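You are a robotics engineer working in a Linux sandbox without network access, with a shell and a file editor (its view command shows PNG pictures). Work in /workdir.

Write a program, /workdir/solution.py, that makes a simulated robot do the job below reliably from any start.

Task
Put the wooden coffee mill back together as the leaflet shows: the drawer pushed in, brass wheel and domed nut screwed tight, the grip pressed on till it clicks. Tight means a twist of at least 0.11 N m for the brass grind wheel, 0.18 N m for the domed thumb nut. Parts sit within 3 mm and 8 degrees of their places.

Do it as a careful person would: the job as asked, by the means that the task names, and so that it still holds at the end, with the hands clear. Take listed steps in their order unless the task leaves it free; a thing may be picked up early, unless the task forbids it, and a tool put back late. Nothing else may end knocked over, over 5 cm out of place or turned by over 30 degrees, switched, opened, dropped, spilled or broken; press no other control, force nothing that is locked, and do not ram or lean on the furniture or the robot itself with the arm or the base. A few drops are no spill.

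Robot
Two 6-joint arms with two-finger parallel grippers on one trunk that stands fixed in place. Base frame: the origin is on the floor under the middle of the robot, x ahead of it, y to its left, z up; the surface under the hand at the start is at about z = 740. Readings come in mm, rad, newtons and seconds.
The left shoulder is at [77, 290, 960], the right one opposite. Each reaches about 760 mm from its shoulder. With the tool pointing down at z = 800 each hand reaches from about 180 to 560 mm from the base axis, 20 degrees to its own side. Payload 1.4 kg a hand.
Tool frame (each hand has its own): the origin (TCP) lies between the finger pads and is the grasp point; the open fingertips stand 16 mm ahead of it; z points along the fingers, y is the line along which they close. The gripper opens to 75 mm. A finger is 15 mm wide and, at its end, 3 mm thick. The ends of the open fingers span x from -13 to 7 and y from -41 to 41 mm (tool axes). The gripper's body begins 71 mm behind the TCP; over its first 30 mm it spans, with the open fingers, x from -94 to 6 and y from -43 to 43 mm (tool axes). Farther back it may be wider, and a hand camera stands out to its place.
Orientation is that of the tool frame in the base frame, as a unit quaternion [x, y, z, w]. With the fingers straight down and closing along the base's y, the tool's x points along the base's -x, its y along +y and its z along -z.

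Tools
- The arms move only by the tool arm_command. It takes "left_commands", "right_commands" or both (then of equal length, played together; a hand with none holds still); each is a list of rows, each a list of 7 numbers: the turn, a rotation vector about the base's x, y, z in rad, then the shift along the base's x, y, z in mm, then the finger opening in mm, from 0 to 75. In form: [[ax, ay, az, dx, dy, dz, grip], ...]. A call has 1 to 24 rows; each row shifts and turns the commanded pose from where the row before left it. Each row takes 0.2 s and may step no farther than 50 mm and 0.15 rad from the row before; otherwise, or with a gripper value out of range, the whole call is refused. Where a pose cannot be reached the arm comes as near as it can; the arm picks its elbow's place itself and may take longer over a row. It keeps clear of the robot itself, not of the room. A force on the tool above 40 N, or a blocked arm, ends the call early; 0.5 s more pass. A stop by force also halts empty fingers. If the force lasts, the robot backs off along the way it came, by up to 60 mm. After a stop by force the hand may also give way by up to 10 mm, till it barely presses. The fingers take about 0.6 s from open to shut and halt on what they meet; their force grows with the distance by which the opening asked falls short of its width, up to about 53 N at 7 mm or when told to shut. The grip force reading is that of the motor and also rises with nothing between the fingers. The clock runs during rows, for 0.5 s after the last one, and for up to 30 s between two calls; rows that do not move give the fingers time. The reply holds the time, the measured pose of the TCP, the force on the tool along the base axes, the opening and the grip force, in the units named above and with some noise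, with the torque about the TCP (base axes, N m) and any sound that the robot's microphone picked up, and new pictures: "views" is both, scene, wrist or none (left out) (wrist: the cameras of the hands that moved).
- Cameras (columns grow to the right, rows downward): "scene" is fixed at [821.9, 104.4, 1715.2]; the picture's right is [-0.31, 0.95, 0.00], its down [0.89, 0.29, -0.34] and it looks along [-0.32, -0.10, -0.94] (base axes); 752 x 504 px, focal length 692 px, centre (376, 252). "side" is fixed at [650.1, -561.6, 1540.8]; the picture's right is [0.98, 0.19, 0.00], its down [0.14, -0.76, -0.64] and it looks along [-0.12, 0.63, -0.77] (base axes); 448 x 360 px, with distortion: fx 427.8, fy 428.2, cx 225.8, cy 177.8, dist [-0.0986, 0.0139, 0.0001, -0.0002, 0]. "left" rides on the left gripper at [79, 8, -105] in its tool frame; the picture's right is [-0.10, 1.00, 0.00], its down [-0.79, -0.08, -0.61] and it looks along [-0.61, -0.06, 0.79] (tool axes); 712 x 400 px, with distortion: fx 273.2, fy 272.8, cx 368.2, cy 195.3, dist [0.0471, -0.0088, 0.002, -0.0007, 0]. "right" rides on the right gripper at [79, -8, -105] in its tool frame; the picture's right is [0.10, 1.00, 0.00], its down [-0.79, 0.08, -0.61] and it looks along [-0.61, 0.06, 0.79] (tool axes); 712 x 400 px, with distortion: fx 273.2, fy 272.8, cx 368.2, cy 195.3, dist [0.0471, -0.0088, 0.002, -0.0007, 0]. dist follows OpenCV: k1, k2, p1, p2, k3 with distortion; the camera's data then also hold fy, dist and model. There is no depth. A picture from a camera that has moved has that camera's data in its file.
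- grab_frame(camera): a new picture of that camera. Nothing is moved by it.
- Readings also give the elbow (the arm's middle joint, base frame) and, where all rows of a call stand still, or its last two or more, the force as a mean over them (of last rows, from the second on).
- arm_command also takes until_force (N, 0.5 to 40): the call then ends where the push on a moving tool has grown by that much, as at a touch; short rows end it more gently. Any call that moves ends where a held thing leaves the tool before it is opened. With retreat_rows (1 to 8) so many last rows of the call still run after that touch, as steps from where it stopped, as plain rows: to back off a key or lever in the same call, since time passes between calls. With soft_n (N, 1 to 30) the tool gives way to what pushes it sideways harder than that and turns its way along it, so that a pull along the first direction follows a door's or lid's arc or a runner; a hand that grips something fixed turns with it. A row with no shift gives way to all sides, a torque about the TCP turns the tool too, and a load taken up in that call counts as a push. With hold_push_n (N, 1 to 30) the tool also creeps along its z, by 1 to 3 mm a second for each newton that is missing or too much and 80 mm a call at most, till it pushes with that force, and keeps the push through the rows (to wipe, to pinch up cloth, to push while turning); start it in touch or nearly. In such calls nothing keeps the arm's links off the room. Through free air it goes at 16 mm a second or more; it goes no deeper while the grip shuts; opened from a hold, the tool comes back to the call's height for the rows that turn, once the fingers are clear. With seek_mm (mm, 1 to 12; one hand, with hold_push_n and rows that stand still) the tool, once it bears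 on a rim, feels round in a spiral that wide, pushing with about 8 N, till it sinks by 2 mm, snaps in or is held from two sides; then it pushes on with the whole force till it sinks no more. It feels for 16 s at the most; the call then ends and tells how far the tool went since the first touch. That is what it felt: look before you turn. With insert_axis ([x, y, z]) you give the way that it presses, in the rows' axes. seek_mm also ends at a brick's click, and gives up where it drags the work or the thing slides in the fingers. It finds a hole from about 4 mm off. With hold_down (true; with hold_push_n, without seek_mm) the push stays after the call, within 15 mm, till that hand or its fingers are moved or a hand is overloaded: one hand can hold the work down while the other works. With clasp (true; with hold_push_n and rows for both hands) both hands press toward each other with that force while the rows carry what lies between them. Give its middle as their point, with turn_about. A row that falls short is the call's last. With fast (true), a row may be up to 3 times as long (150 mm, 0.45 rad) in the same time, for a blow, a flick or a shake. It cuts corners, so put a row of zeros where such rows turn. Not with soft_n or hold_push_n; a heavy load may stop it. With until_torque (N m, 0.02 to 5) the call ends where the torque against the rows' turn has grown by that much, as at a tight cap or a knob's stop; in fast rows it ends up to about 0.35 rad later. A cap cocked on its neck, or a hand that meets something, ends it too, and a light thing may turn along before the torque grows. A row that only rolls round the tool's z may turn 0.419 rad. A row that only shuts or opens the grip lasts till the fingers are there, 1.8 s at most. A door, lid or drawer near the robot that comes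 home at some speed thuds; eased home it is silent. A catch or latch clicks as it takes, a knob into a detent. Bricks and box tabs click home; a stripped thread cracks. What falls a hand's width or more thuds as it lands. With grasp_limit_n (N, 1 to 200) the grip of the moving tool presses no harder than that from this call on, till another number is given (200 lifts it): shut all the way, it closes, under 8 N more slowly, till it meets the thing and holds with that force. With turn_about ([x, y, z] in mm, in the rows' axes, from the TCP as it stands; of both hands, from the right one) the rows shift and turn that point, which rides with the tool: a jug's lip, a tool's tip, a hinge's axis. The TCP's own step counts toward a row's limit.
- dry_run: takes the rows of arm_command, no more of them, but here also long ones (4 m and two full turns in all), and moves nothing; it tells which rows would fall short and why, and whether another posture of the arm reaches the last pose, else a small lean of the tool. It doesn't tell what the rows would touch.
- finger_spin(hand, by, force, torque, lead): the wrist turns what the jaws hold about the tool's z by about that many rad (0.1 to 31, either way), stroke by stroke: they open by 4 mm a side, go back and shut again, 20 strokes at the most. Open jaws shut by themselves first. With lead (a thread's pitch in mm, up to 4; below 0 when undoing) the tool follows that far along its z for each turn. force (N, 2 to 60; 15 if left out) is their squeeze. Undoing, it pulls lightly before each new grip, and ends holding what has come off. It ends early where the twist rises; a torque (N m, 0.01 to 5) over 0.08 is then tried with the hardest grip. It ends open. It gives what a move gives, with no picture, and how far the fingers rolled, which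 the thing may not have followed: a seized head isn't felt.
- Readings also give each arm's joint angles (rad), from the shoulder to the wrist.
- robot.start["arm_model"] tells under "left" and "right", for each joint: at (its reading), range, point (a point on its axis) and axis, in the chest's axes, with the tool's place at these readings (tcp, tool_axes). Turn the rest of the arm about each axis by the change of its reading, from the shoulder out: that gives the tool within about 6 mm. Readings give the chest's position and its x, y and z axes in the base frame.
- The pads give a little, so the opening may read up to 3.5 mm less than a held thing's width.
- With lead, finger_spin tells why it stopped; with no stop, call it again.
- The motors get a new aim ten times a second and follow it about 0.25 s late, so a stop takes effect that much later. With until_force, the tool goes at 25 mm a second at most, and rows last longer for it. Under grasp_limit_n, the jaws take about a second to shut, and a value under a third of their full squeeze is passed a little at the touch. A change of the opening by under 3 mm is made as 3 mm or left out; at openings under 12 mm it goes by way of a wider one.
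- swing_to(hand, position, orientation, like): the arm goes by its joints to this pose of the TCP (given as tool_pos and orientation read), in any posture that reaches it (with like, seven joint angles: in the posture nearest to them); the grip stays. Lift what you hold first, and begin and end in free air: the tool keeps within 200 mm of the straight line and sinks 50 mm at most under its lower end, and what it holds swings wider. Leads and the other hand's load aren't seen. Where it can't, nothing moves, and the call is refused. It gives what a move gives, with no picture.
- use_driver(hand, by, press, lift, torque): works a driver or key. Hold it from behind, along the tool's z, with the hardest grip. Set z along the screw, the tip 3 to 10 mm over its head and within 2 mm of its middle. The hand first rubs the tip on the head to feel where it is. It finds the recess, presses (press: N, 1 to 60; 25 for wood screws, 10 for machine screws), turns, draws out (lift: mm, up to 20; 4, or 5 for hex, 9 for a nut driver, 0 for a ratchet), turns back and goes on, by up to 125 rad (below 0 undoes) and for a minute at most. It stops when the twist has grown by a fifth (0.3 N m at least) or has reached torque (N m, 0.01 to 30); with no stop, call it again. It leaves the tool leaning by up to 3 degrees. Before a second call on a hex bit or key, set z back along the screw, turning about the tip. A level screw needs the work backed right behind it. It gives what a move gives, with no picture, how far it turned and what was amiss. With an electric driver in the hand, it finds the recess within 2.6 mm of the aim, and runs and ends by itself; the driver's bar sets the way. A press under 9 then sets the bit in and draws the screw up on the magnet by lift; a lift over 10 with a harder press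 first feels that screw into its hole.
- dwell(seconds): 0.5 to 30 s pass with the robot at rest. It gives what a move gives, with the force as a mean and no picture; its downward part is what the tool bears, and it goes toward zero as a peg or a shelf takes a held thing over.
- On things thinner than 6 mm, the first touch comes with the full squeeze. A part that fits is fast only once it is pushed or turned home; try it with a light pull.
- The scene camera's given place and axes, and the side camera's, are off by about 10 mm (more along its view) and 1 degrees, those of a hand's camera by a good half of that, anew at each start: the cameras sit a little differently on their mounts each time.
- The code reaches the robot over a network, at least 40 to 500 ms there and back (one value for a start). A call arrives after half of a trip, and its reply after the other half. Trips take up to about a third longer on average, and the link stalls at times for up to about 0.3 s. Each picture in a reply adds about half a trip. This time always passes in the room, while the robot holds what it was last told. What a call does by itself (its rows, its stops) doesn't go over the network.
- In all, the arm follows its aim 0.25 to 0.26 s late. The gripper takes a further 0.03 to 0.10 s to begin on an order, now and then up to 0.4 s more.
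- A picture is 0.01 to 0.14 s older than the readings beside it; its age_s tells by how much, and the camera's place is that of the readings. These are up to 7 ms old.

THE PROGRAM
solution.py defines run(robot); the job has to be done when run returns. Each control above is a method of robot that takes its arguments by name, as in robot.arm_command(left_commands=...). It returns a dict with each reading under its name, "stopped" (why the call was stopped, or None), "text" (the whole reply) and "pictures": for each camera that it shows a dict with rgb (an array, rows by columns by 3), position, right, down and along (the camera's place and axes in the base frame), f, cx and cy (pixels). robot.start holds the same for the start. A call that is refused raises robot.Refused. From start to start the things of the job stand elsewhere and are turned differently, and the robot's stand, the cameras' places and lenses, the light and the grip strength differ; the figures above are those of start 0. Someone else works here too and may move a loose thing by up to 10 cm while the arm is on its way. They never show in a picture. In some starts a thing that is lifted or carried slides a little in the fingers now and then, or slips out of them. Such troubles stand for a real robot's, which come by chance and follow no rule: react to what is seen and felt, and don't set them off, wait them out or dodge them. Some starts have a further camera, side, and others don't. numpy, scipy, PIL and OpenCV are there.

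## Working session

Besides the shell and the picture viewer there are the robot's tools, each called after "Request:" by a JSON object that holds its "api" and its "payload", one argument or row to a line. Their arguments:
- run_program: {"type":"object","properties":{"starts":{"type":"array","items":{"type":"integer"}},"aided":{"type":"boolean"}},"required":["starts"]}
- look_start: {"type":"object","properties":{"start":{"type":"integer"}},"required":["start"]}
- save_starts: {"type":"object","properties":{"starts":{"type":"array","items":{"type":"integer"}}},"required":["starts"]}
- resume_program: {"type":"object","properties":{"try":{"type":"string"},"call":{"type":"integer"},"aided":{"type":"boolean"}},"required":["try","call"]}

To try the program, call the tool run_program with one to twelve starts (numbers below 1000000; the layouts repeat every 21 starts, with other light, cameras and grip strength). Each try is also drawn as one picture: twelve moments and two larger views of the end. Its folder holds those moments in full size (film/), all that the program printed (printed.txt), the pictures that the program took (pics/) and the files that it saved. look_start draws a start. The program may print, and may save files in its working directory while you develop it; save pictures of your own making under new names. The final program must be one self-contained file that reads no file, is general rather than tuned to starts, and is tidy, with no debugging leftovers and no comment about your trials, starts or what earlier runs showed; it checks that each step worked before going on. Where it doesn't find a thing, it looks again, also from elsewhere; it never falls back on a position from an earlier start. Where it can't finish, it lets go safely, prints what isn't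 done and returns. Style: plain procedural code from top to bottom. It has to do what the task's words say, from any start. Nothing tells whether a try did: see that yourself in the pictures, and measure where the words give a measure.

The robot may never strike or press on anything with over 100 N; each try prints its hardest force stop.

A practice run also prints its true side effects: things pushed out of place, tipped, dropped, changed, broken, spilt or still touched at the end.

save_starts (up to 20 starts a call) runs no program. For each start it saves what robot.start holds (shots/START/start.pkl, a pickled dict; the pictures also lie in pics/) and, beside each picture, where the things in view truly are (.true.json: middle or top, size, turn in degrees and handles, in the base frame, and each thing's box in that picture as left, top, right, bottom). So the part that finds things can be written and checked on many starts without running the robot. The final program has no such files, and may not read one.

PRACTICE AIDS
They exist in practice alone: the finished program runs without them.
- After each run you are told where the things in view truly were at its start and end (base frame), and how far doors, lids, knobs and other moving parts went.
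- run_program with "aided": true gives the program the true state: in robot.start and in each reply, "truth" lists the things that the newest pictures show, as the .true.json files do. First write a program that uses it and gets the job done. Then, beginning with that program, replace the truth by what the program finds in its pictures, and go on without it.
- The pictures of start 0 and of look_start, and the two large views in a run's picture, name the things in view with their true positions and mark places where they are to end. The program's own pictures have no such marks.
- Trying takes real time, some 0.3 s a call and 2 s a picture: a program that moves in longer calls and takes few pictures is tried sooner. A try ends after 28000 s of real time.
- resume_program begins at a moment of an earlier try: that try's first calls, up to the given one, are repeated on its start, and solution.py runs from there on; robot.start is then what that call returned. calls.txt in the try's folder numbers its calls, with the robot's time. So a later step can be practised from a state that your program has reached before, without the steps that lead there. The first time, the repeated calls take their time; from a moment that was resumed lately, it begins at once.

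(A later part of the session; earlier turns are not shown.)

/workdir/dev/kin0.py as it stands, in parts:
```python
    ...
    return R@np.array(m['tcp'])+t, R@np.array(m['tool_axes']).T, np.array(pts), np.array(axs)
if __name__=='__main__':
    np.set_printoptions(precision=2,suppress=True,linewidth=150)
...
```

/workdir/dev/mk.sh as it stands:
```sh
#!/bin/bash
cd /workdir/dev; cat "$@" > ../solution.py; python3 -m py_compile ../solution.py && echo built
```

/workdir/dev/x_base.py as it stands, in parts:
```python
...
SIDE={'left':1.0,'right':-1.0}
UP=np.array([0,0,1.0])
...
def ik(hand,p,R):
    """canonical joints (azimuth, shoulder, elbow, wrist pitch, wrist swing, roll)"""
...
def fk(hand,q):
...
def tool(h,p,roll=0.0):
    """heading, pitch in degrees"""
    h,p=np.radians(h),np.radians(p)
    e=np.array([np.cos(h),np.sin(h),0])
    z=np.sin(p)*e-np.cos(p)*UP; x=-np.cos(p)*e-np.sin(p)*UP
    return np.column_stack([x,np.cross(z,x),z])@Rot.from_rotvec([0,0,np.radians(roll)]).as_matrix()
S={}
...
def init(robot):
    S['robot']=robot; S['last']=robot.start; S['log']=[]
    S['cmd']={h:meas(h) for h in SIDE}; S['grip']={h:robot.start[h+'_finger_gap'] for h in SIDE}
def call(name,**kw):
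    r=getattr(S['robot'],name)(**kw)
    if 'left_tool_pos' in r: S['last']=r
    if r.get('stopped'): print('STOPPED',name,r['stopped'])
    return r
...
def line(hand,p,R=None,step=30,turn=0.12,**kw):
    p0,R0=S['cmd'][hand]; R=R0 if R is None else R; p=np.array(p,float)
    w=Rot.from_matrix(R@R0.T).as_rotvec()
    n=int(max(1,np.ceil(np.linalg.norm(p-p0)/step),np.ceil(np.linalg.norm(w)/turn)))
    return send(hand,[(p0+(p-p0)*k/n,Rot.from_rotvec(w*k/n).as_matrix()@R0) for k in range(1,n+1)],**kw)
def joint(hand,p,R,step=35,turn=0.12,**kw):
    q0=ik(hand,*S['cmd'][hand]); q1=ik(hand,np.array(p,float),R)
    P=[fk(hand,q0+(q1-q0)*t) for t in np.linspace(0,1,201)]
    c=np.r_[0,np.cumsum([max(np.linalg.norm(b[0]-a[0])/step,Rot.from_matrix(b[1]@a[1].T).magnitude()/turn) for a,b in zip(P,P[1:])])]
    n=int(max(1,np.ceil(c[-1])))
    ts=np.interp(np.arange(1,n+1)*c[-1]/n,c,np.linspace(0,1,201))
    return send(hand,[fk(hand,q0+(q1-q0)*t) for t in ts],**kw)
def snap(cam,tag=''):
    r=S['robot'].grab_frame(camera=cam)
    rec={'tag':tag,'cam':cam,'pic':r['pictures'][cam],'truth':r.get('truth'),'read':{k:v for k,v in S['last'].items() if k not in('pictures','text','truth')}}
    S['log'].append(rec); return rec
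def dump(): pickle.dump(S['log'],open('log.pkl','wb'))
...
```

Request:
{"api": "run_program", "payload": {
  "starts": [3],
  "aided": true
}}

```text
start 3: the program ran to its end; ended at 45 s after 43 calls; force stops 0; side effects: none; picture: runs/003_start3/film.png
truly, at the start (base frame, mm): table mill box middle [500.0, -14.0, 835.0], turned 84.0 degrees; cone burr middle [608.0, -64.0, 753.0], turned 64.0 degrees; ring burr middle [473.0, -151.0, 750.0], turned 81.0 degrees; white sleeve middle [514.0, -216.0, 751.0], turned 65.0 degrees; green hopper middle [440.0, -246.0, 764.0], turned 99.0 degrees; red lock ring middle [519.0, 233.0, 744.0], turned 82.0 degrees; black crank middle [564.0, 133.0, 751.0], turned 102.0 degrees; grounds tray middle [743.0, -79.0, 759.0], turned 8.0 degrees; brass grind wheel middle [404.0, 91.0, 746.0], turned 96.0 degrees; domed thumb nut middle [624.0, 44.0, 751.0], turned 70.0 degrees; wooden crank grip middle [502.0, 105.0, 759.0], turned 50.0 degrees; leaflet middle [261.0, -620.0, 873.0], turned 90.0 degrees; blue clock rim middle [490.0, -415.0, 749.0], turned 90.0 degrees; tide clock case middle [515.0, -620.0, 760.0], turned 90.0 degrees; deck board middle [380.0, 730.0, 747.0], turned 180.0 degrees
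truly, at the end (base frame, mm): table mill box middle [500.0, -14.0, 835.0], turned 84.0 degrees; cone burr middle [608.0, -64.0, 753.0], turned 64.0 degrees; ring burr middle [473.0, -151.0, 750.0], turned 81.0 degrees; white sleeve middle [514.0, -216.0, 751.0], turned 65.0 degrees; green hopper middle [440.0, -246.0, 764.0], turned 99.0 degrees; red lock ring middle [519.0, 233.0, 744.0], turned 82.0 degrees; black crank middle [564.0, 133.0, 751.0], turned 102.0 degrees; grounds tray middle [743.0, -79.0, 759.0], turned 8.0 degrees; brass grind wheel middle [404.0, 91.0, 746.0], turned 96.0 degrees; domed thumb nut middle [624.0, 44.0, 751.0], turned 70.0 degrees; wooden crank grip middle [502.0, 105.0, 759.0], turned 50.0 degrees; blue clock rim middle [490.0, -415.0, 749.0], turned 90.0 degrees; leaflet middle [270.0, 9.0, 873.0], turned 89.0 degrees; red clock hand middle [633.0, -393.0, 746.0], turned 160.0 degrees; clock cell middle [644.0, -485.0, 755.0], turned 90.0 degrees; cell cradle middle [645.0, -485.0, 747.0], turned 90.0 degrees
 left t 1.0 p [ 269.7  457.6 1033.9] err [  4.8   2.6 -10.2] rot [ 0.8  -1.26 -0.01] F [-0.1, -0.5, -1.0] T [0.03, -0.07, -0.01] gap 75.0 0.0
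 right t 2.1 p [ 256.5 -469.1 1034.5] err [-0.7  0.5 -8.6] rot [-0.11  0.   -0.  ] F [-1.1, 0.1, -1.3] T [-0.02, -0.01, 0.01] gap 75.0 0.0
 left t 5.0 p [ 480.6  200.3 1023.3] err [ 0.6  0.3 -6.7] rot [-0.06 -0.19  0.47] F [-1.3, -0.1, -0.6] T [0.0, 0.02, -0.02] gap 75.0 0.1
 left t 6.8 p [ 502.6   40.1 1013.3] err [ 2.6  0.1 -6.7] rot [-0.03 -0.17  0.27] F [-3.3, 0.3, -1.4] T [0.01, -0.03, 0.04] gap 75.0 0.0
 right t 9.3 p [ 448.8 -299.3  941.9] err [-1.2  0.7 -8.1] rot [0.   0.11 0.11] F [0.4, -0.5, 0.0] T [0.02, 0.02, -0.02] gap 75.0 0.1
 right t 10.8 p [ 467.9 -200.1  912.6] err [-2.1 -0.1 -7.4] rot [0.23 0.11 0.23] F [1.4, -0.1, 0.5] T [0.03, 0.0, 0.01] gap 75.0 0.1
 right t 13.4 p [ 469.2 -198.9  909.6] err [ -0.8   1.1 -10.4] rot [-0.02  0.26  0.23] F [1.4, -0.5, 1.0] T [0.01, 0.03, 0.01] gap 75.0 0.1
 right t 16.0 p [ 469.5 -199.8  910.2] err [-0.5  0.2 -9.8] rot [-0.16  0.32  0.16] F [0.8, -0.2, -0.4] T [0.01, 0.01, 0.05] gap 75.0 0.1
 right t 21.2 p [ 469.  -200.8  913. ] err [-1.  -0.8 -7. ] rot [-0.12 -0.3  -0.33] F [-0.6, -1.2, -0.9] T [0.01, -0.01, -0.01] gap 75.0 0.0
 right t 23.8 p [ 469.4 -202.2  909.9] err [ -0.6  -2.2 -10.1] rot [-0.16  0.32 -0.4 ] F [-2.7, -0.2, -0.4] T [0.02, -0.02, 0.0] gap 75.0 0.0
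 right t 29.9 p [ 470.1 -199.2  911.1] err [ 0.1  0.8 -8.9] rot [-0.11 -0.11  0.11] F [0.5, 0.7, -0.2] T [-0.04, 0.04, 0.01] gap 75.0 0.0
 right t 32.4 p [ 470.1 -199.3  911. ] err [ 0.1  0.7 -9. ] rot [-0.11 -0.11  0.23] F [-0.1, -0.3, 0.0] T [0.01, 0.0, -0.03] gap 60.0 0.0
 right t 34.8 p [ 469.7 -199.4  911.2] err [-0.3  0.6 -8.8] rot [-0.11 -0.    0.23] F [0.3, 0.6, -0.3] T [0.01, 0.02, 0.01] gap 45.1 0.0
 right t 37.3 p [ 470.3 -199.3  911.9] err [ 0.3  0.7 -8.1] rot [-0.11 -0.    0.23] F [0.2, -0.7, -0.5] T [0.0, 0.01, 0.0] gap 29.9 0.0
 right t 39.8 p [ 470.3 -199.3  911.9] err [ 0.3  0.7 -8.1] rot [-0.11 -0.11  0.23] F [0.3, 0.6, 0.1] T [0.01, -0.01, 0.02] gap 20.0 0.1
 right t 42.5 p [ 470.3 -199.3  911.9] err [ 0.3  0.7 -8.1] rot [-0.11 -0.    0.23] F [0.1, 0.0, 0.3] T [0.02, -0.03, -0.01] gap 9.9 0.0
 right t 45.0 p [ 470.2 -199.4  912. ] err [ 0.2  0.6 -8. ] rot [-0.11 -0.    0.23] F [1.1, -0.7, 0.3] T [0.0, 0.01, -0.02] gap 0.0 38.7
```

```bash
cd /workdir; ls runs; ls runs/*start3 runs/*start3/pics
```

```text
002_start0
003_start3
runs/003_start3:
calls.txt
film
film.png
log.pkl
pics
printed.txt
solution.py

runs/003_start3/pics:
000_left.json
000_left.png
000_right.json
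000_right.png
000_scene.json
000_scene.png
000_side.json
000_side.png
008_left.json
008_left.png
009_scene.json
009_scene.png
011_left.json
011_left.png
012_scene.json
012_scene.png
014_left.json
014_left.png
015_scene.json
015_scene.png
017_left.json
017_left.png
018_scene.json
018_scene.png
020_left.json
020_left.png
021_scene.json
021_scene.png
026_right.json
026_right.png
029_right.json
029_right.png
032_right.json
032_right.png
036_right.json
036_right.png
039_right.json
039_right.png
043_right.json
043_right.png
046_right.json
046_right.png
047_left.json
047_left.png
```

```bash
cd /workdir; cat > dev/tile.py <<'E'
import sys,cv2,numpy as np
def tile(ims,cols,out,scale=1.0,labels=None):
    h=max(i.shape[0] for i in ims); w=max(i.shape[1] for i in ims)
    rows=-(-len(ims)//cols); T=np.zeros((rows*h,cols*w,3),np.uint8)
    for k,im in enumerate(ims):
        im=im.copy()
        if labels: cv2.putText(im,str(labels[k]),(4,16),0,0.5,(0,255,255),1)
        T[k//cols*h:k//cols*h+im.shape[0],k%cols*w:k%cols*w+im.shape[1]]=im
    if scale!=1: T=cv2.resize(T,None,fx=scale,fy=scale,interpolation=cv2.INTER_CUBIC if scale>1 else cv2.INTER_AREA)
    cv2.imwrite(out,T)
def gam(im,g=0.6): return (255*(im/255.)**g).astype(np.uint8)
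if __name__=='__main__':
    cols=int(sys.argv[1]); sc=float(sys.argv[2]); g=float(sys.argv[3])
    tile([gam(cv2.imread(f),g) for f in sys.argv[4:]],cols,'/workdir/v/a.png',sc,[f.split('/')[-1][:-4] for f in sys.argv[4:]])
E
cd runs/003_start3/pics; python3 /workdir/dev/tile.py 2 1 0.6 008_left.png 011_left.png 014_left.png 017_left.png 020_left.png 047_left.png;  cp /workdir/v/a.png /workdir/v/b.png; python3 /workdir/dev/tile.py 2 1 0.7 000_scene.png 009_scene.png 015_scene.png 021_scene.png
```

```text
(no output)
```

View /workdir/v/b.png

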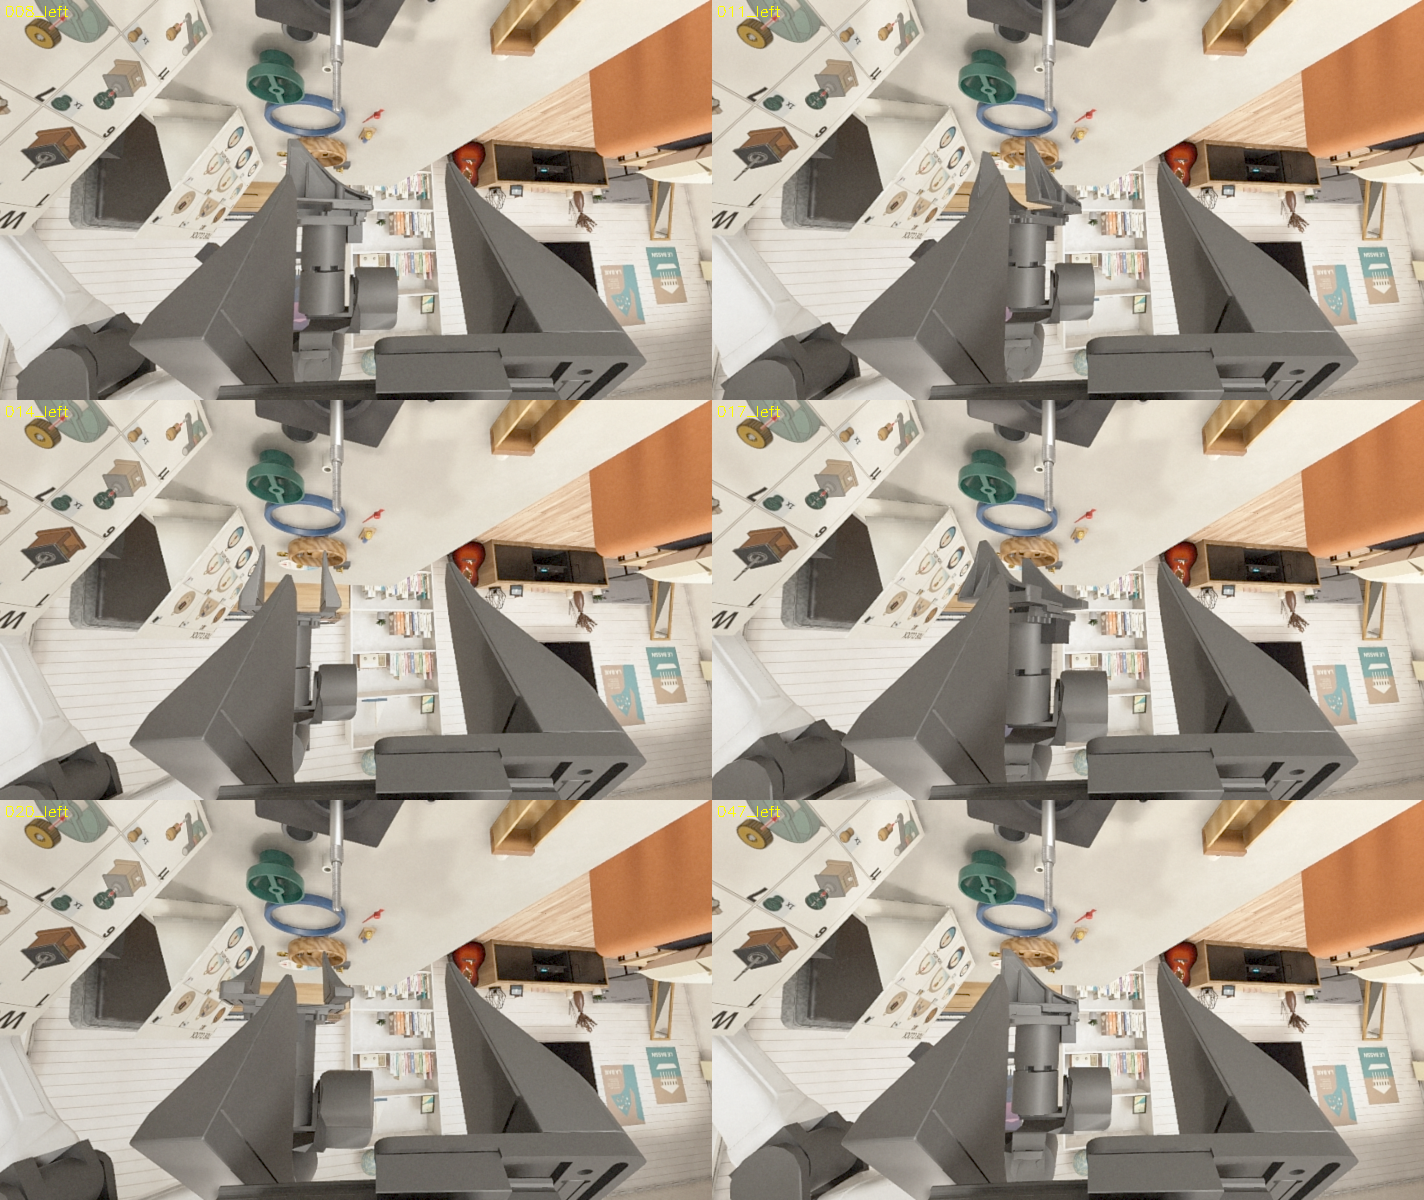

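View /workdir/v/a.png

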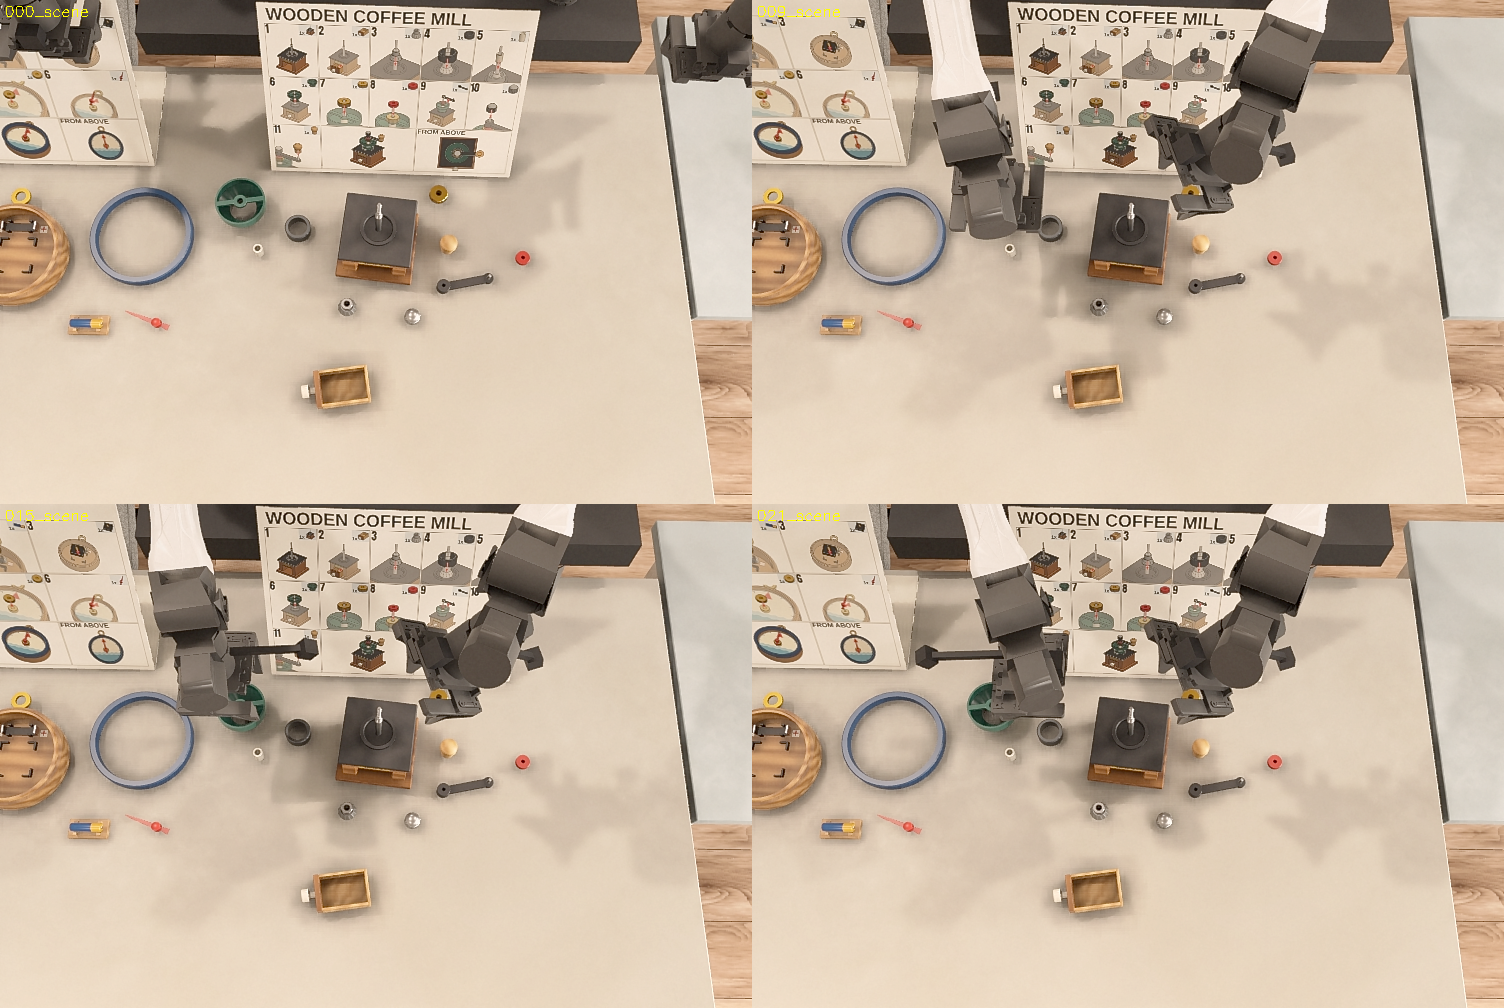

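```bash
cd /workdir/dev; cat >> x_base.py <<'E'
def cam_to(hand,c,h,p):
    R=tool(h,p); return np.array(c,float)-R@np.array([79,8*SIDE[hand],-105]),R
def things(r):
    T={}
    for t in r['truth']['things'] if isinstance(r['truth'],dict) else r['truth']:
        n=t['name']
        if n=='leaflet' and t['centre'][1]<-400: n='leaflet2'
        T[n]=t
    return T
E
cat > e2.py <<'E'
def view(hand,c,h,p,tag):
    P,R=cam_to(hand,c,h,p)
    q=ik(hand,P,R); print(tag,P,None if q is None else np.degrees(q))
    if q is None or abs(q[3])>1.52 or abs(q[5])>2.03: return
    joint(hand,P+[0,0,8],R); snap(hand,tag)
def run(robot):
    init(robot)
    for h in SIDE: line(h,S['cmd'][h][0]+[0,0,50])
    joint('left',[450,350,1000],tool(-20,10))
    view('left',[470,270,950],-30,0,'over')
    view('left',[500,290,880],-30,10,'lock')
    view('left',[540,230,860],-30,25,'crank')
    view('left',[540,230,860],-70,20,'crank2')
    view('left',[540,200,900],-50,30,'nut')
    view('left',[470,220,900],-90,0,'wheel')
    view('left',[470,200,1000],-110,0,'leaf')
    view('left',[470,150,1030],-110,0,'leaf2')
    view('left',[450,80,1030],-60,35,'spindle')
    view('left',[460,40,1020],-60,35,'spindle2')
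    view('left',[450,200,1030],-60,25,'back')
    joint('left',[400,350,1030],tool(-20,10))
    joint('right',[450,-350,1000],tool(20,10))
    view('right',[420,-290,930],30,0,'hop')
    view('right',[450,-270,890],30,20,'slv')
    view('right',[470,-240,890],70,10,'ring')
    view('right',[550,-190,890],50,35,'cone')
    view('right',[560,-190,890],20,45,'tray')
    view('right',[500,-200,900],70,40,'side')
    view('right',[460,-150,960],70,40,'side2')
    joint('right',[450,-250,1000],tool(20,20))
    dump()
E
./mk.sh x_base.py e2.py; python3 -c "
from x_base import *
exec(open('e2.py').read().replace('joint(hand,P+[0,0,8],R); snap(hand,tag)','pass').replace('init(robot)','').replace('for h in SIDE: line','#').replace('    joint(','    #').replace('dump()',''))
run(None)"
```

```text
built
over [534.42 223.57 845.  ] None
lock [579.17 235.06 790.31] [-7.73 72.96 31.38 66.39 -3.77 21.96]
crank [636.44 165.09 798.22] None
crank2 [570.16 123.76 788.35] [-17.75  67.3   43.29  56.85 -15.69  50.51]
nut [611.59 102.23 848.57] [-17.35  67.4   31.89  54.79 -15.65  29.03]
wheel [462. 141. 795.] [-26.79  48.7   78.16  53.14   0.    63.21]
leaf [435.46 128.5  895.  ] [-30.56  34.59  78.77  66.64   0.    79.44]
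leaf2 [435.46  78.5  925.  ] [-36.1   41.21  61.03  77.76   0.    73.9 ]
spindle [505.54 -32.2  989.3 ] [-34.03  51.35  31.88  64.59 -14.55  21.75]
spindle2 [515.54 -72.2  979.3 ] None
back [501.06  95.56 968.22] [-22.7   39.31  54.71  65.63 -14.84  34.63]
hop [ 484.42 -243.57  825.  ] [  9.62  50.78  67.12  62.1    0.   -20.38]
slv [ 541.39 -208.    818.35] [ 10.2   46.84  75.63  38.63   6.65 -18.69]
ring [ 495.33 -147.02  800.31] [ 20.72  50.56  72.28  50.59   7.56 -48.84]
cone [624.18 -89.15 849.3 ] [ 17.45  66.28  35.59  47.58  17.97 -27.6 ]
tray [ 679.53 -137.98  871.62] [13.82 60.78 46.63 27.75  4.36 -4.38]
side [536.26 -76.97 870.35] [ 18.87  42.46  75.83  33.94  30.03 -43.54]
side2 [496.26 -26.97 930.35] [ 26.41  34.63  75.49  38.58  26.31 -36.1 ]
```

Request:
{"api": "run_program", "payload": {
  "starts": [3],
  "aided": true
}}

```text
start 3: the program ran to its end; ended at 42 s after 36 calls; force stops 0; side effects: none; picture: runs/004_start3/film.png
truly, at the start (base frame, mm): table mill box middle [500.0, -14.0, 835.0], turned 84.0 degrees; cone burr middle [608.0, -64.0, 753.0], turned 64.0 degrees; ring burr middle [473.0, -151.0, 750.0], turned 81.0 degrees; white sleeve middle [514.0, -216.0, 751.0], turned 65.0 degrees; green hopper middle [440.0, -246.0, 764.0], turned 99.0 degrees; red lock ring middle [519.0, 233.0, 744.0], turned 82.0 degrees; black crank middle [564.0, 133.0, 751.0], turned 102.0 degrees; grounds tray middle [743.0, -79.0, 759.0], turned 8.0 degrees; brass grind wheel middle [404.0, 91.0, 746.0], turned 96.0 degrees; domed thumb nut middle [624.0, 44.0, 751.0], turned 70.0 degrees; wooden crank grip middle [502.0, 105.0, 759.0], turned 50.0 degrees; leaflet middle [261.0, -620.0, 873.0], turned 90.0 degrees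; blue clock rim middle [490.0, -415.0, 749.0], turned 90.0 degrees; tide clock case middle [515.0, -620.0, 760.0], turned 90.0 degrees; deck board middle [380.0, 730.0, 747.0], turned 180.0 degrees
truly, at the end (base frame, mm): table mill box middle [502.0, -14.0, 835.0], turned 86.0 degrees; cone burr middle [608.0, -64.0, 753.0], turned 64.0 degrees; ring burr middle [473.0, -151.0, 750.0], turned 81.0 degrees; white sleeve middle [514.0, -216.0, 751.0], turned 65.0 degrees; green hopper middle [440.0, -246.0, 764.0], turned 99.0 degrees; red lock ring middle [519.0, 233.0, 744.0], turned 82.0 degrees; black crank middle [564.0, 133.0, 751.0], turned 102.0 degrees; grounds tray middle [743.0, -79.0, 759.0], turned 8.0 degrees; brass grind wheel middle [404.0, 91.0, 746.0], turned 96.0 degrees; domed thumb nut middle [624.0, 44.0, 751.0], turned 70.0 degrees; wooden crank grip middle [502.0, 105.0, 759.0], turned 50.0 degrees; blue clock rim middle [490.0, -415.0, 749.0], turned 90.0 degrees; red clock hand middle [633.0, -393.0, 746.0], turned 160.0 degrees; leaflet middle [267.0, 4.0, 873.0], turned 90.0 degrees; clock cell middle [644.0, -485.0, 755.0], turned 90.0 degrees; cell cradle middle [645.0, -485.0, 747.0], turned 90.0 degrees
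over [534.42 223.57 845.  ] None
lock [579.17 235.06 790.31] [-7.73 72.96 31.38 66.39 -3.77 21.96]
crank [636.44 165.09 798.22] None
crank2 [570.16 123.76 788.35] [-17.75  67.3   43.29  56.85 -15.69  50.51]
nut [611.59 102.23 848.57] [-17.35  67.4   31.89  54.79 -15.65  29.03]
wheel [462. 141. 795.] [-26.79  48.7   78.16  53.14   0.    63.21]
leaf [435.46 128.5  895.  ] [-30.56  34.59  78.77  66.64   0.    79.44]
leaf2 [435.46  78.5  925.  ] [-36.1   41.21  61.03  77.76   0.    73.9 ]
spindle [505.54 -32.2  989.3 ] [-34.03  51.35  31.88  64.59 -14.55  21.75]
spindle2 [515.54 -72.2  979.3 ] None
back [501.06  95.56 968.22] [-22.7   39.31  54.71  65.63 -14.84  34.63]
hop [ 484.42 -243.57  825.  ] [  9.62  50.78  67.12  62.1    0.   -20.38]
slv [ 541.39 -208.    818.35] [ 10.2   46.84  75.63  38.63   6.65 -18.69]
ring [ 495.33 -147.02  800.31] [ 20.72  50.56  72.28  50.59   7.56 -48.84]
cone [624.18 -89.15 849.3 ] [ 17.45  66.28  35.59  47.58  17.97 -27.6 ]
tray [ 679.53 -137.98  871.62] [13.82 60.78 46.63 27.75  4.36 -4.38]
side [536.26 -76.97 870.35] [ 18.87  42.46  75.83  33.94  30.03 -43.54]
side2 [496.26 -26.97 930.35] [ 26.41  34.63  75.49  38.58  26.31 -36.1 ]
```

```bash
cd /workdir/runs/004_start3/pics; ls *.png | tr '\n' ' '; python3 /workdir/dev/tile.py 2 1 0.8 $(ls 0*_left.png | tail -n +2 | head -8); cp /workdir/v/a.png /workdir/v/b.png;  python3 /workdir/dev/tile.py 2 1 0.8 $(ls 0*_right.png | tail -n +2 | head -8)
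```

```text
000_left.png 000_right.png 000_scene.png 000_side.png 006_left.png 008_left.png 010_left.png 013_left.png 015_left.png 017_left.png 020_left.png 022_left.png 027_right.png 029_right.png 032_right.png 034_right.png 036_right.png 039_right.png 041_right.png 
```

View /workdir/v/b.png

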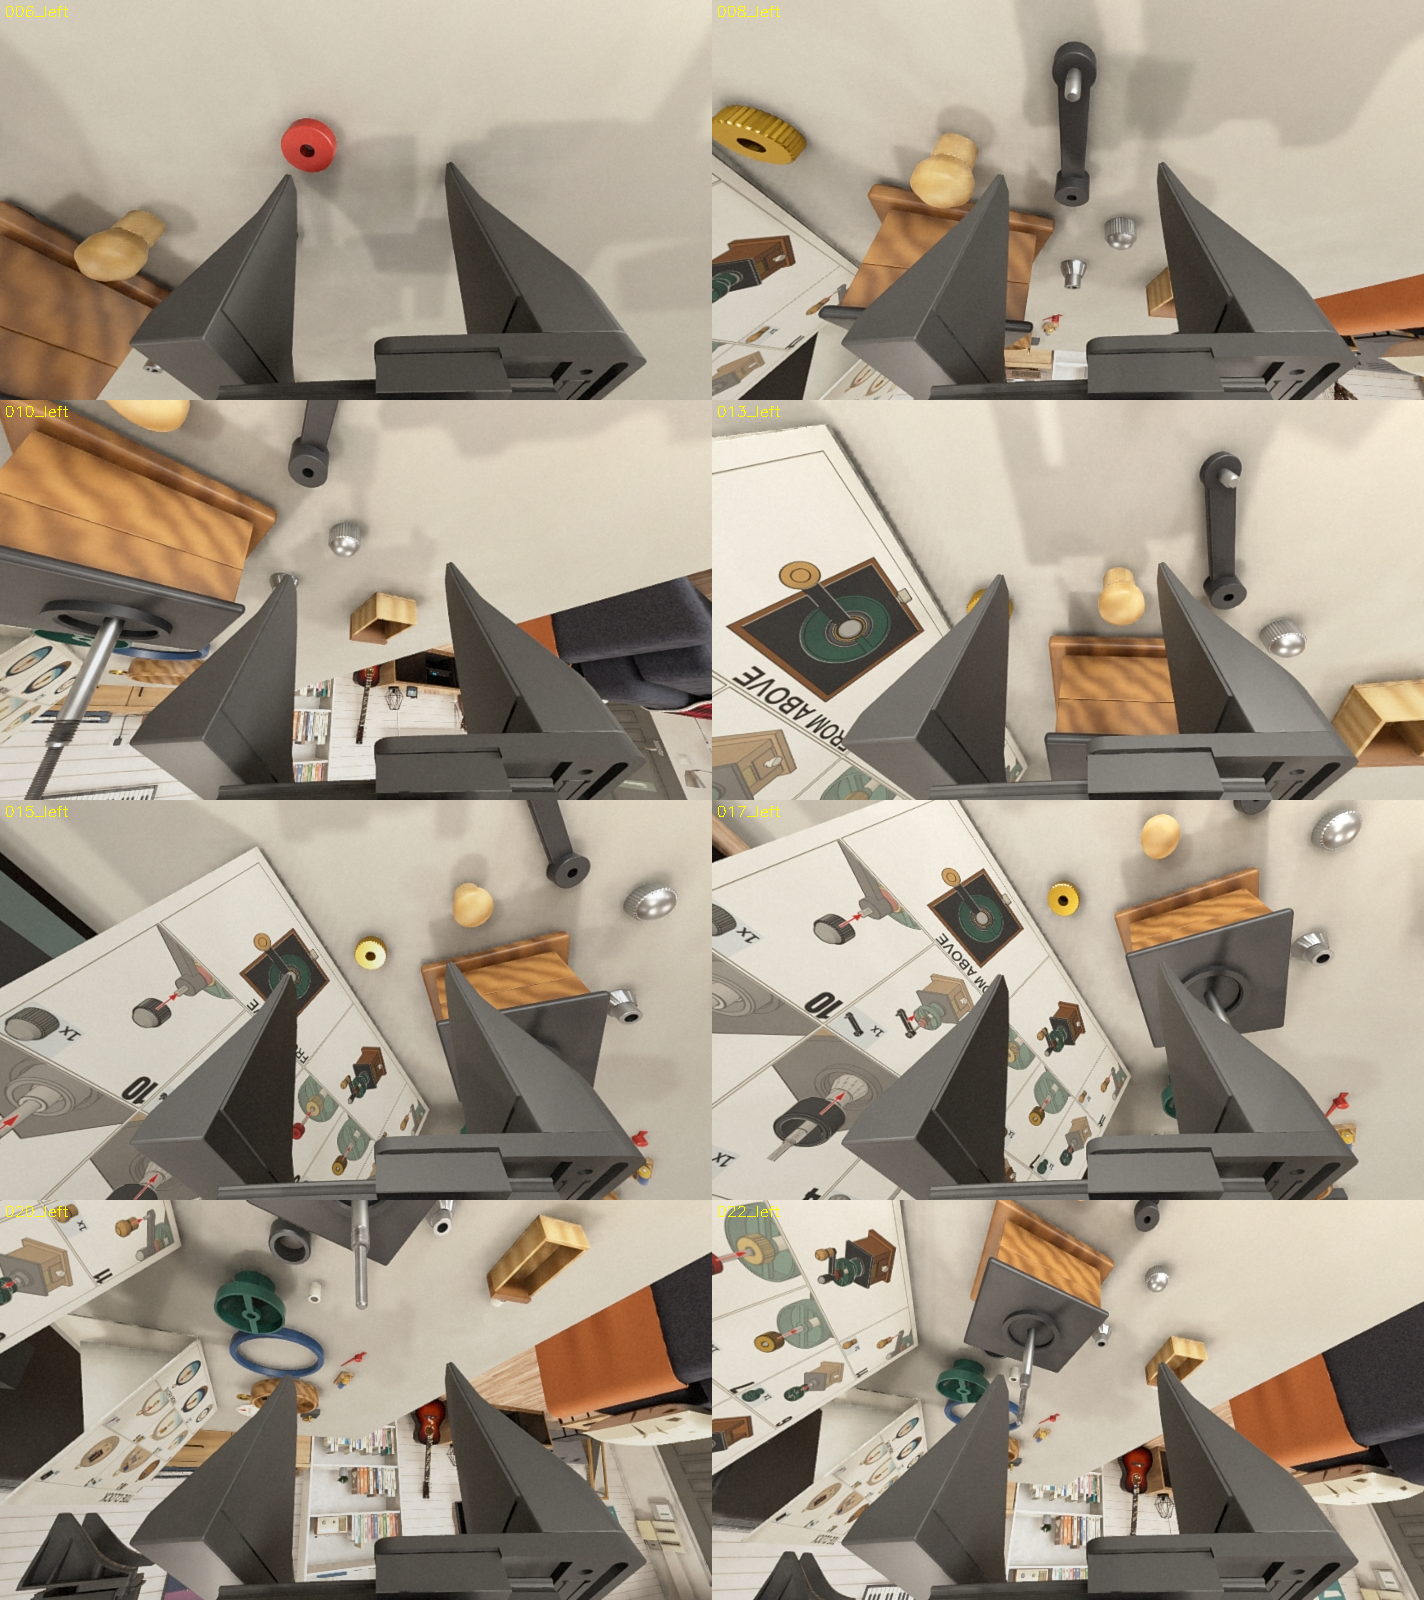

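View /workdir/v/a.png

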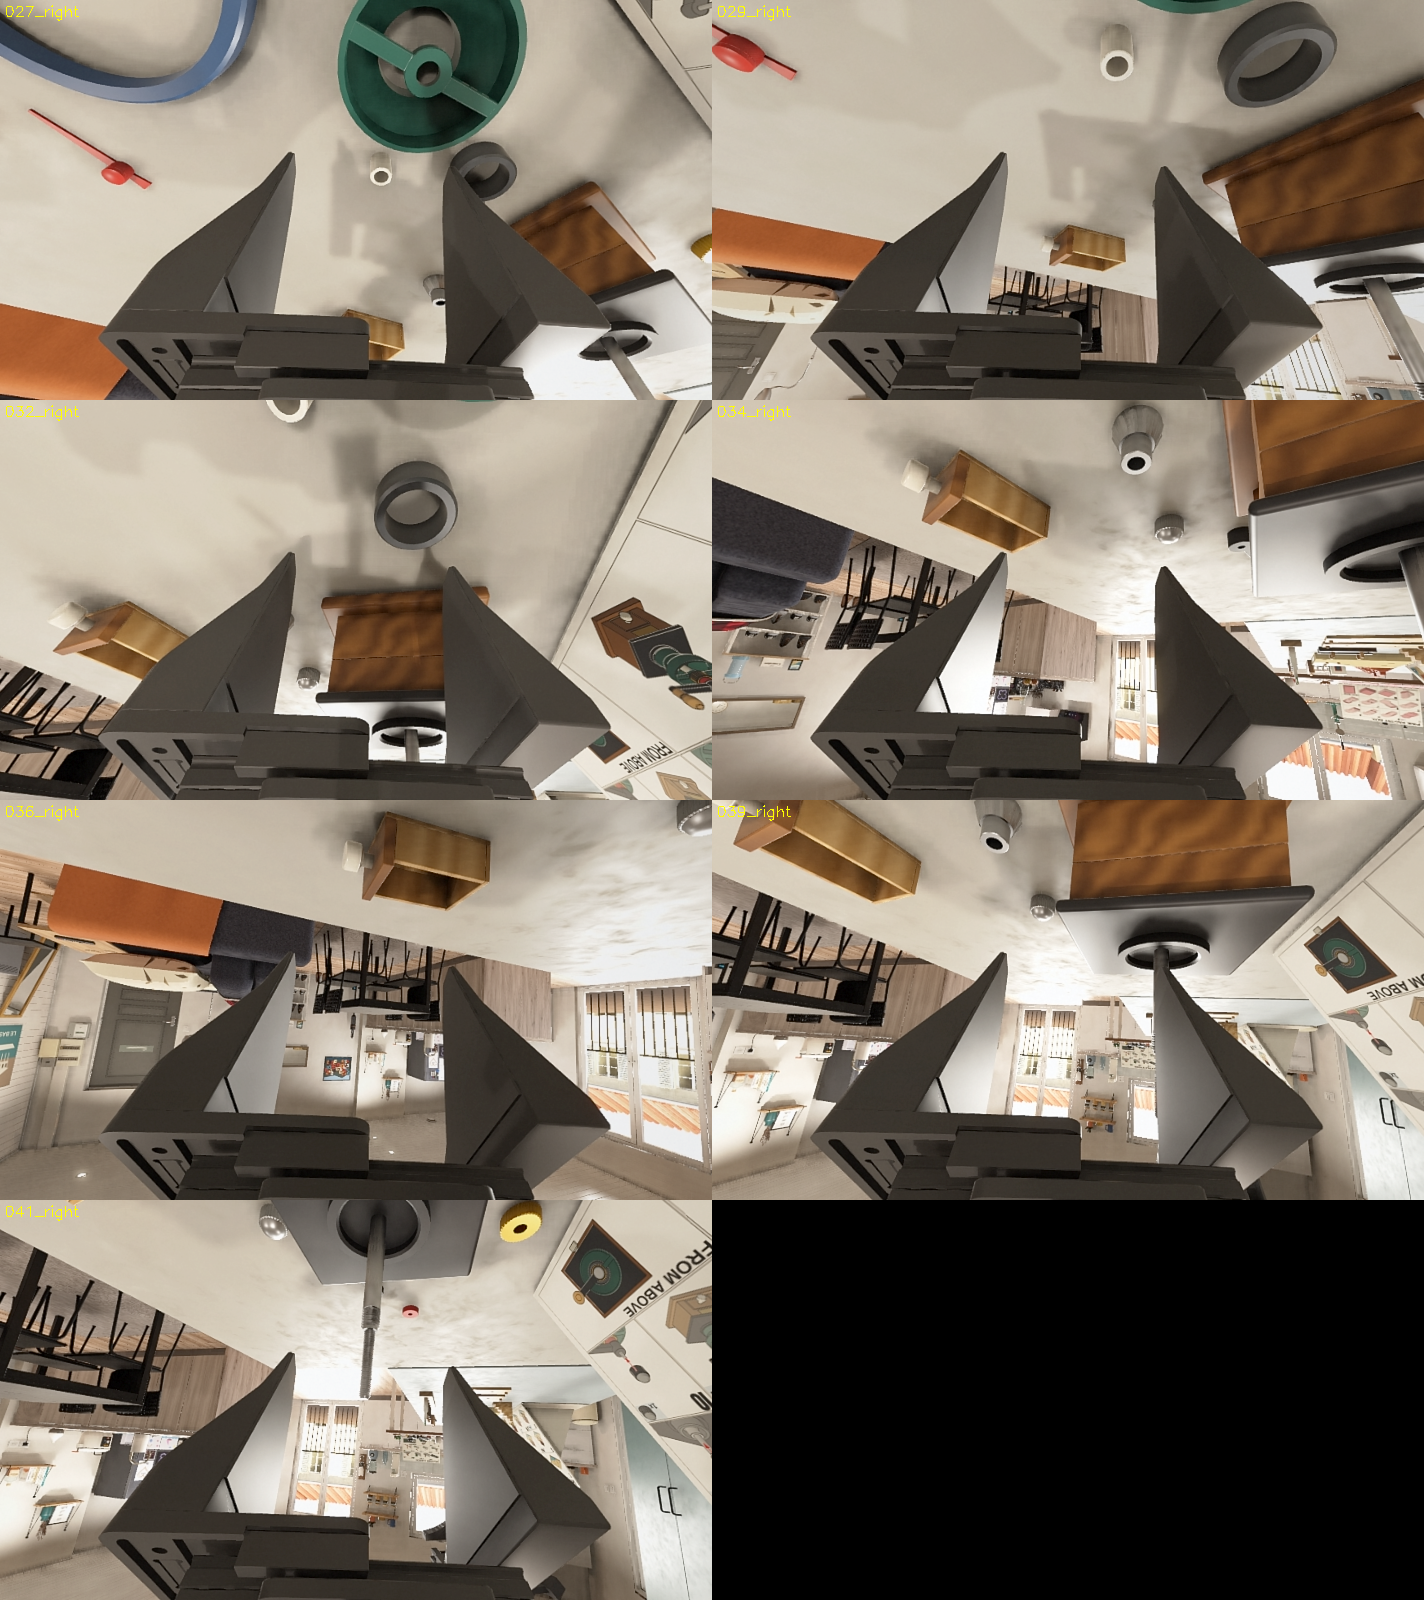

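```bash
cd /workdir/dev
cat > x_col.py <<'E'
def fkv(hand,Q):
    a,q2,q3,q4,s,q6=[Q[...,i,None] for i in range(6)]
    o=np.zeros_like(a)
    e=np.concatenate([np.cos(a),np.sin(a),o],-1); l=np.concatenate([-np.sin(a),np.cos(a),o],-1)
    Sh=np.array([60,300*SIDE[hand],960])+20*e
    E=Sh+264*(np.sin(q2)*e+np.cos(q2)*UP)
    f=np.sin(q2+q3)*e+np.cos(q2+q3)*UP; n=-np.cos(q2+q3)*e+np.sin(q2+q3)*UP
    J=E+245*f+60*n
    pit=np.pi-q2-q3-q4
    u=np.sin(pit)*e-np.cos(pit)*UP
    z=np.cos(s)*u+np.sin(s)*l
    x0=-(np.cos(pit)*e+np.sin(pit)*UP); y0=np.cross(z,x0)
    x=np.cos(q6)*x0+np.sin(q6)*y0
    W=J+74*u
    return W+166.3*z+44*x, np.stack([x,np.cross(z,x),z],-1), (Sh,E,E+60*n+40*f,J,W,W-55*x0,J-45*x0)
def tool_spheres(hand,g):
    L=[]
    for s in (-1,1):
        for x,y,z,r in [(-2,1.5,11,6),(-4,2,2,9),(-6,3,-12,12),(-2,6,-30,11),(-20,6,-30,12),(-4,12,-52,13),(-28,10,-52,14),(-6,14,-70,13),(-35,12,-70,14),(-62,12,-72,14)]:
            L.append([x,s*(g/2+y),z,r])
    for x in (-10,-44,-78):
        for y in (-34,0,34): L.append([x,y,-86,19])
    for z in (-110,-135,-160,-180): L.append([-44,0,z,33])
    for t in np.linspace(0,1,6): L.append([-14+(84+14)*t,8*SIDE[hand]*t,-115,9])
    L.append([84,8*SIDE[hand],-111,17])
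    return np.array(L,float)
def spheres(hand,Q,g):
    p,R,(Sh,E,F,J,W,M,N)=fkv(hand,Q); T=tool_spheres(hand,g)
    C=[p[:,None]+np.einsum('nij,mj->nmi',R,T[:,:3])]; r=list(T[:,3])
    for A,B,n,rad in [(Sh,E,12,27),(F,J,9,26)]:
        t=np.linspace(0,1,n)[None,:,None]; C.append(A[:,None]*(1-t)+B[:,None]*t); r+=[rad]*n
    C.append(np.stack([E,J,M,N],1)); r+=[45,42,38,30]
    return np.concatenate(C,1),np.array(r)
def local(C,c,yaw):
    d=C-np.array(c); cs,sn=np.cos(yaw),np.sin(yaw)
    return np.stack([d[...,0]*cs+d[...,1]*sn,-d[...,0]*sn+d[...,1]*cs,d[...,2]],-1)
def sd_box(C,c,size,yaw):
    d=np.abs(local(C,c,yaw))-np.array(size)/2
    return np.linalg.norm(np.maximum(d,0),axis=-1)+np.minimum(d.max(-1),0)
def sd_tent(C,c,yaw):
    L=local(C,[c[0],c[1],740],yaw); u,v,z=np.abs(L[...,0])-210,np.abs(L[...,1]),L[...,2]
    t=np.clip(((v-96)*-92+z*265)/(92**2+265**2),0,1)
    d=np.hypot(v-96+92*t,z-265*t); ins=((v-96)*265+z*92<0)&(z<265)
    d=np.where(ins,-d,d)
    return np.hypot(np.maximum(d,0),np.maximum(u,0))+np.minimum(np.maximum(d,u),0)
def clear(hand,Q,g,T,skip=()):
    C,r=spheres(hand,np.atleast_2d(Q),g); D=C[...,2]-740
    for n,t in T.items():
        if n in skip: continue
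        c=t['centre']; yaw=np.radians(t['yaw'])
        if n.startswith('leaflet'): d=sd_tent(C,c,yaw)
        elif n=='table mill box':
            d=np.minimum(np.minimum(sd_box(C,[c[0],c[1],745],[128,128,10],yaw),sd_box(C,[c[0],c[1],783],[118,118,86],yaw)),sd_box(C,[c[0],c[1],835],[10,10,190],yaw))
        else: d=sd_box(C,c,t['size'],yaw)
        D=np.minimum(D,d)
    return (D-r).min(1)
QLO=np.array([-1.2,-1.5,0.42,-1.5,-1.5,-2.02]); QHI=np.array([1.2,2.02,3.0,1.5,1.5,2.02])
def okq(q): return q is not None and (q>QLO).all() and (q<QHI).all()
def seg_ok(hand,a,b,g,T,m):
    n=int(np.abs(b-a).max()/0.015)+2
    return clear(hand,a+(b-a)*np.linspace(0,1,n)[:,None],g,T).min()>m
RNG=np.random.default_rng(1)
def route(hand,q1,T,m=12):
    q0=ik(hand,*S['cmd'][hand]); g=S['grip'][hand]
    m=min(m,clear(hand,q0,g,T)[0]-1,clear(hand,q1,g,T)[0]-1)
    if seg_ok(hand,q0,q1,g,T,m): return [q1]
    for k in range(600):
        sp=0.1+0.6*k/600
        a=np.clip(q0+RNG.normal(0,sp,6)*[.5,1,1,1,.5,.5]-[0,sp,0,0,0,0],QLO,QHI); b=np.clip(q1+RNG.normal(0,sp,6)*[.5,1,1,1,.5,.5]-[0,sp,0,0,0,0],QLO,QHI)
        if seg_ok(hand,q0,a,g,T,m) and seg_ok(hand,b,q1,g,T,m) and seg_ok(hand,a,b,g,T,m): return [a,b,q1]
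    raise RuntimeError('no route')
def go(hand,p,R,T,m=12):
    for q in route(hand,ik(hand,np.array(p,float),R),T,m):
        P,Rq=fk(hand,q); joint(hand,P,Rq)
def all_things(robot):
    T={'leaflet':{'centre':[272,0,873],'yaw':90},'leaflet2':{'centre':[261,-620,873],'yaw':90}}
    T.update(things(robot.start)); return T
E
cat > e3.py <<'E'
def run(robot):
    init(robot); T=all_things(robot); M=np.array(T['table mill box']['centre'][:2]+[820])
    for h in SIDE: line(h,S['cmd'][h][0]+[10,0,55])
    for h in SIDE: go(h,[380,420*SIDE[h],1030],tool(0,10),T)
    rng=np.random.default_rng(5)
    for h in SIDE:
        poses=[]
        while len(poses)<26:
            c=np.array([rng.uniform(380,640),SIDE[h]*rng.uniform(40,330),rng.uniform(830,1050)])
            d=M-c; hd=np.degrees(np.arctan2(d[1],d[0]))+rng.uniform(-25,25)
            p=np.degrees(np.arctan2(np.hypot(d[0],d[1]),-d[2]))-38+rng.uniform(0,25)
            if not -5<p<55: continue
            P,R=cam_to(h,c,hd,p); R=R@Rot.from_rotvec([0,0,rng.uniform(-.25,.25)]).as_matrix()
            q=ik(h,P,R)
            if okq(q) and clear(h,q,75,T)[0]>28: poses.append((q,P,R))
        cur=ik(h,*S['cmd'][h])
        while poses:
            k=int(np.argmin([np.abs(x[0]-cur).sum() for x in poses])); cur,P,R=poses.pop(k)
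            go(h,P+[0,0,8],R,T,20); call('dwell',seconds=0.5); rec=snap(h,'cal'); rec['cmd']=S['cmd'][h]
        go(h,[480,330*SIDE[h],900],tool(0,5),T)
        for g in (75,60,45,30,15,0,75):
            line(h,S['cmd'][h][0],grip=g); call('dwell',seconds=0.5); snap(h,f'open{g}')
    snap('scene','end')
    dump()
E
./mk.sh x_base.py x_col.py e3.py
```

```text
built
```

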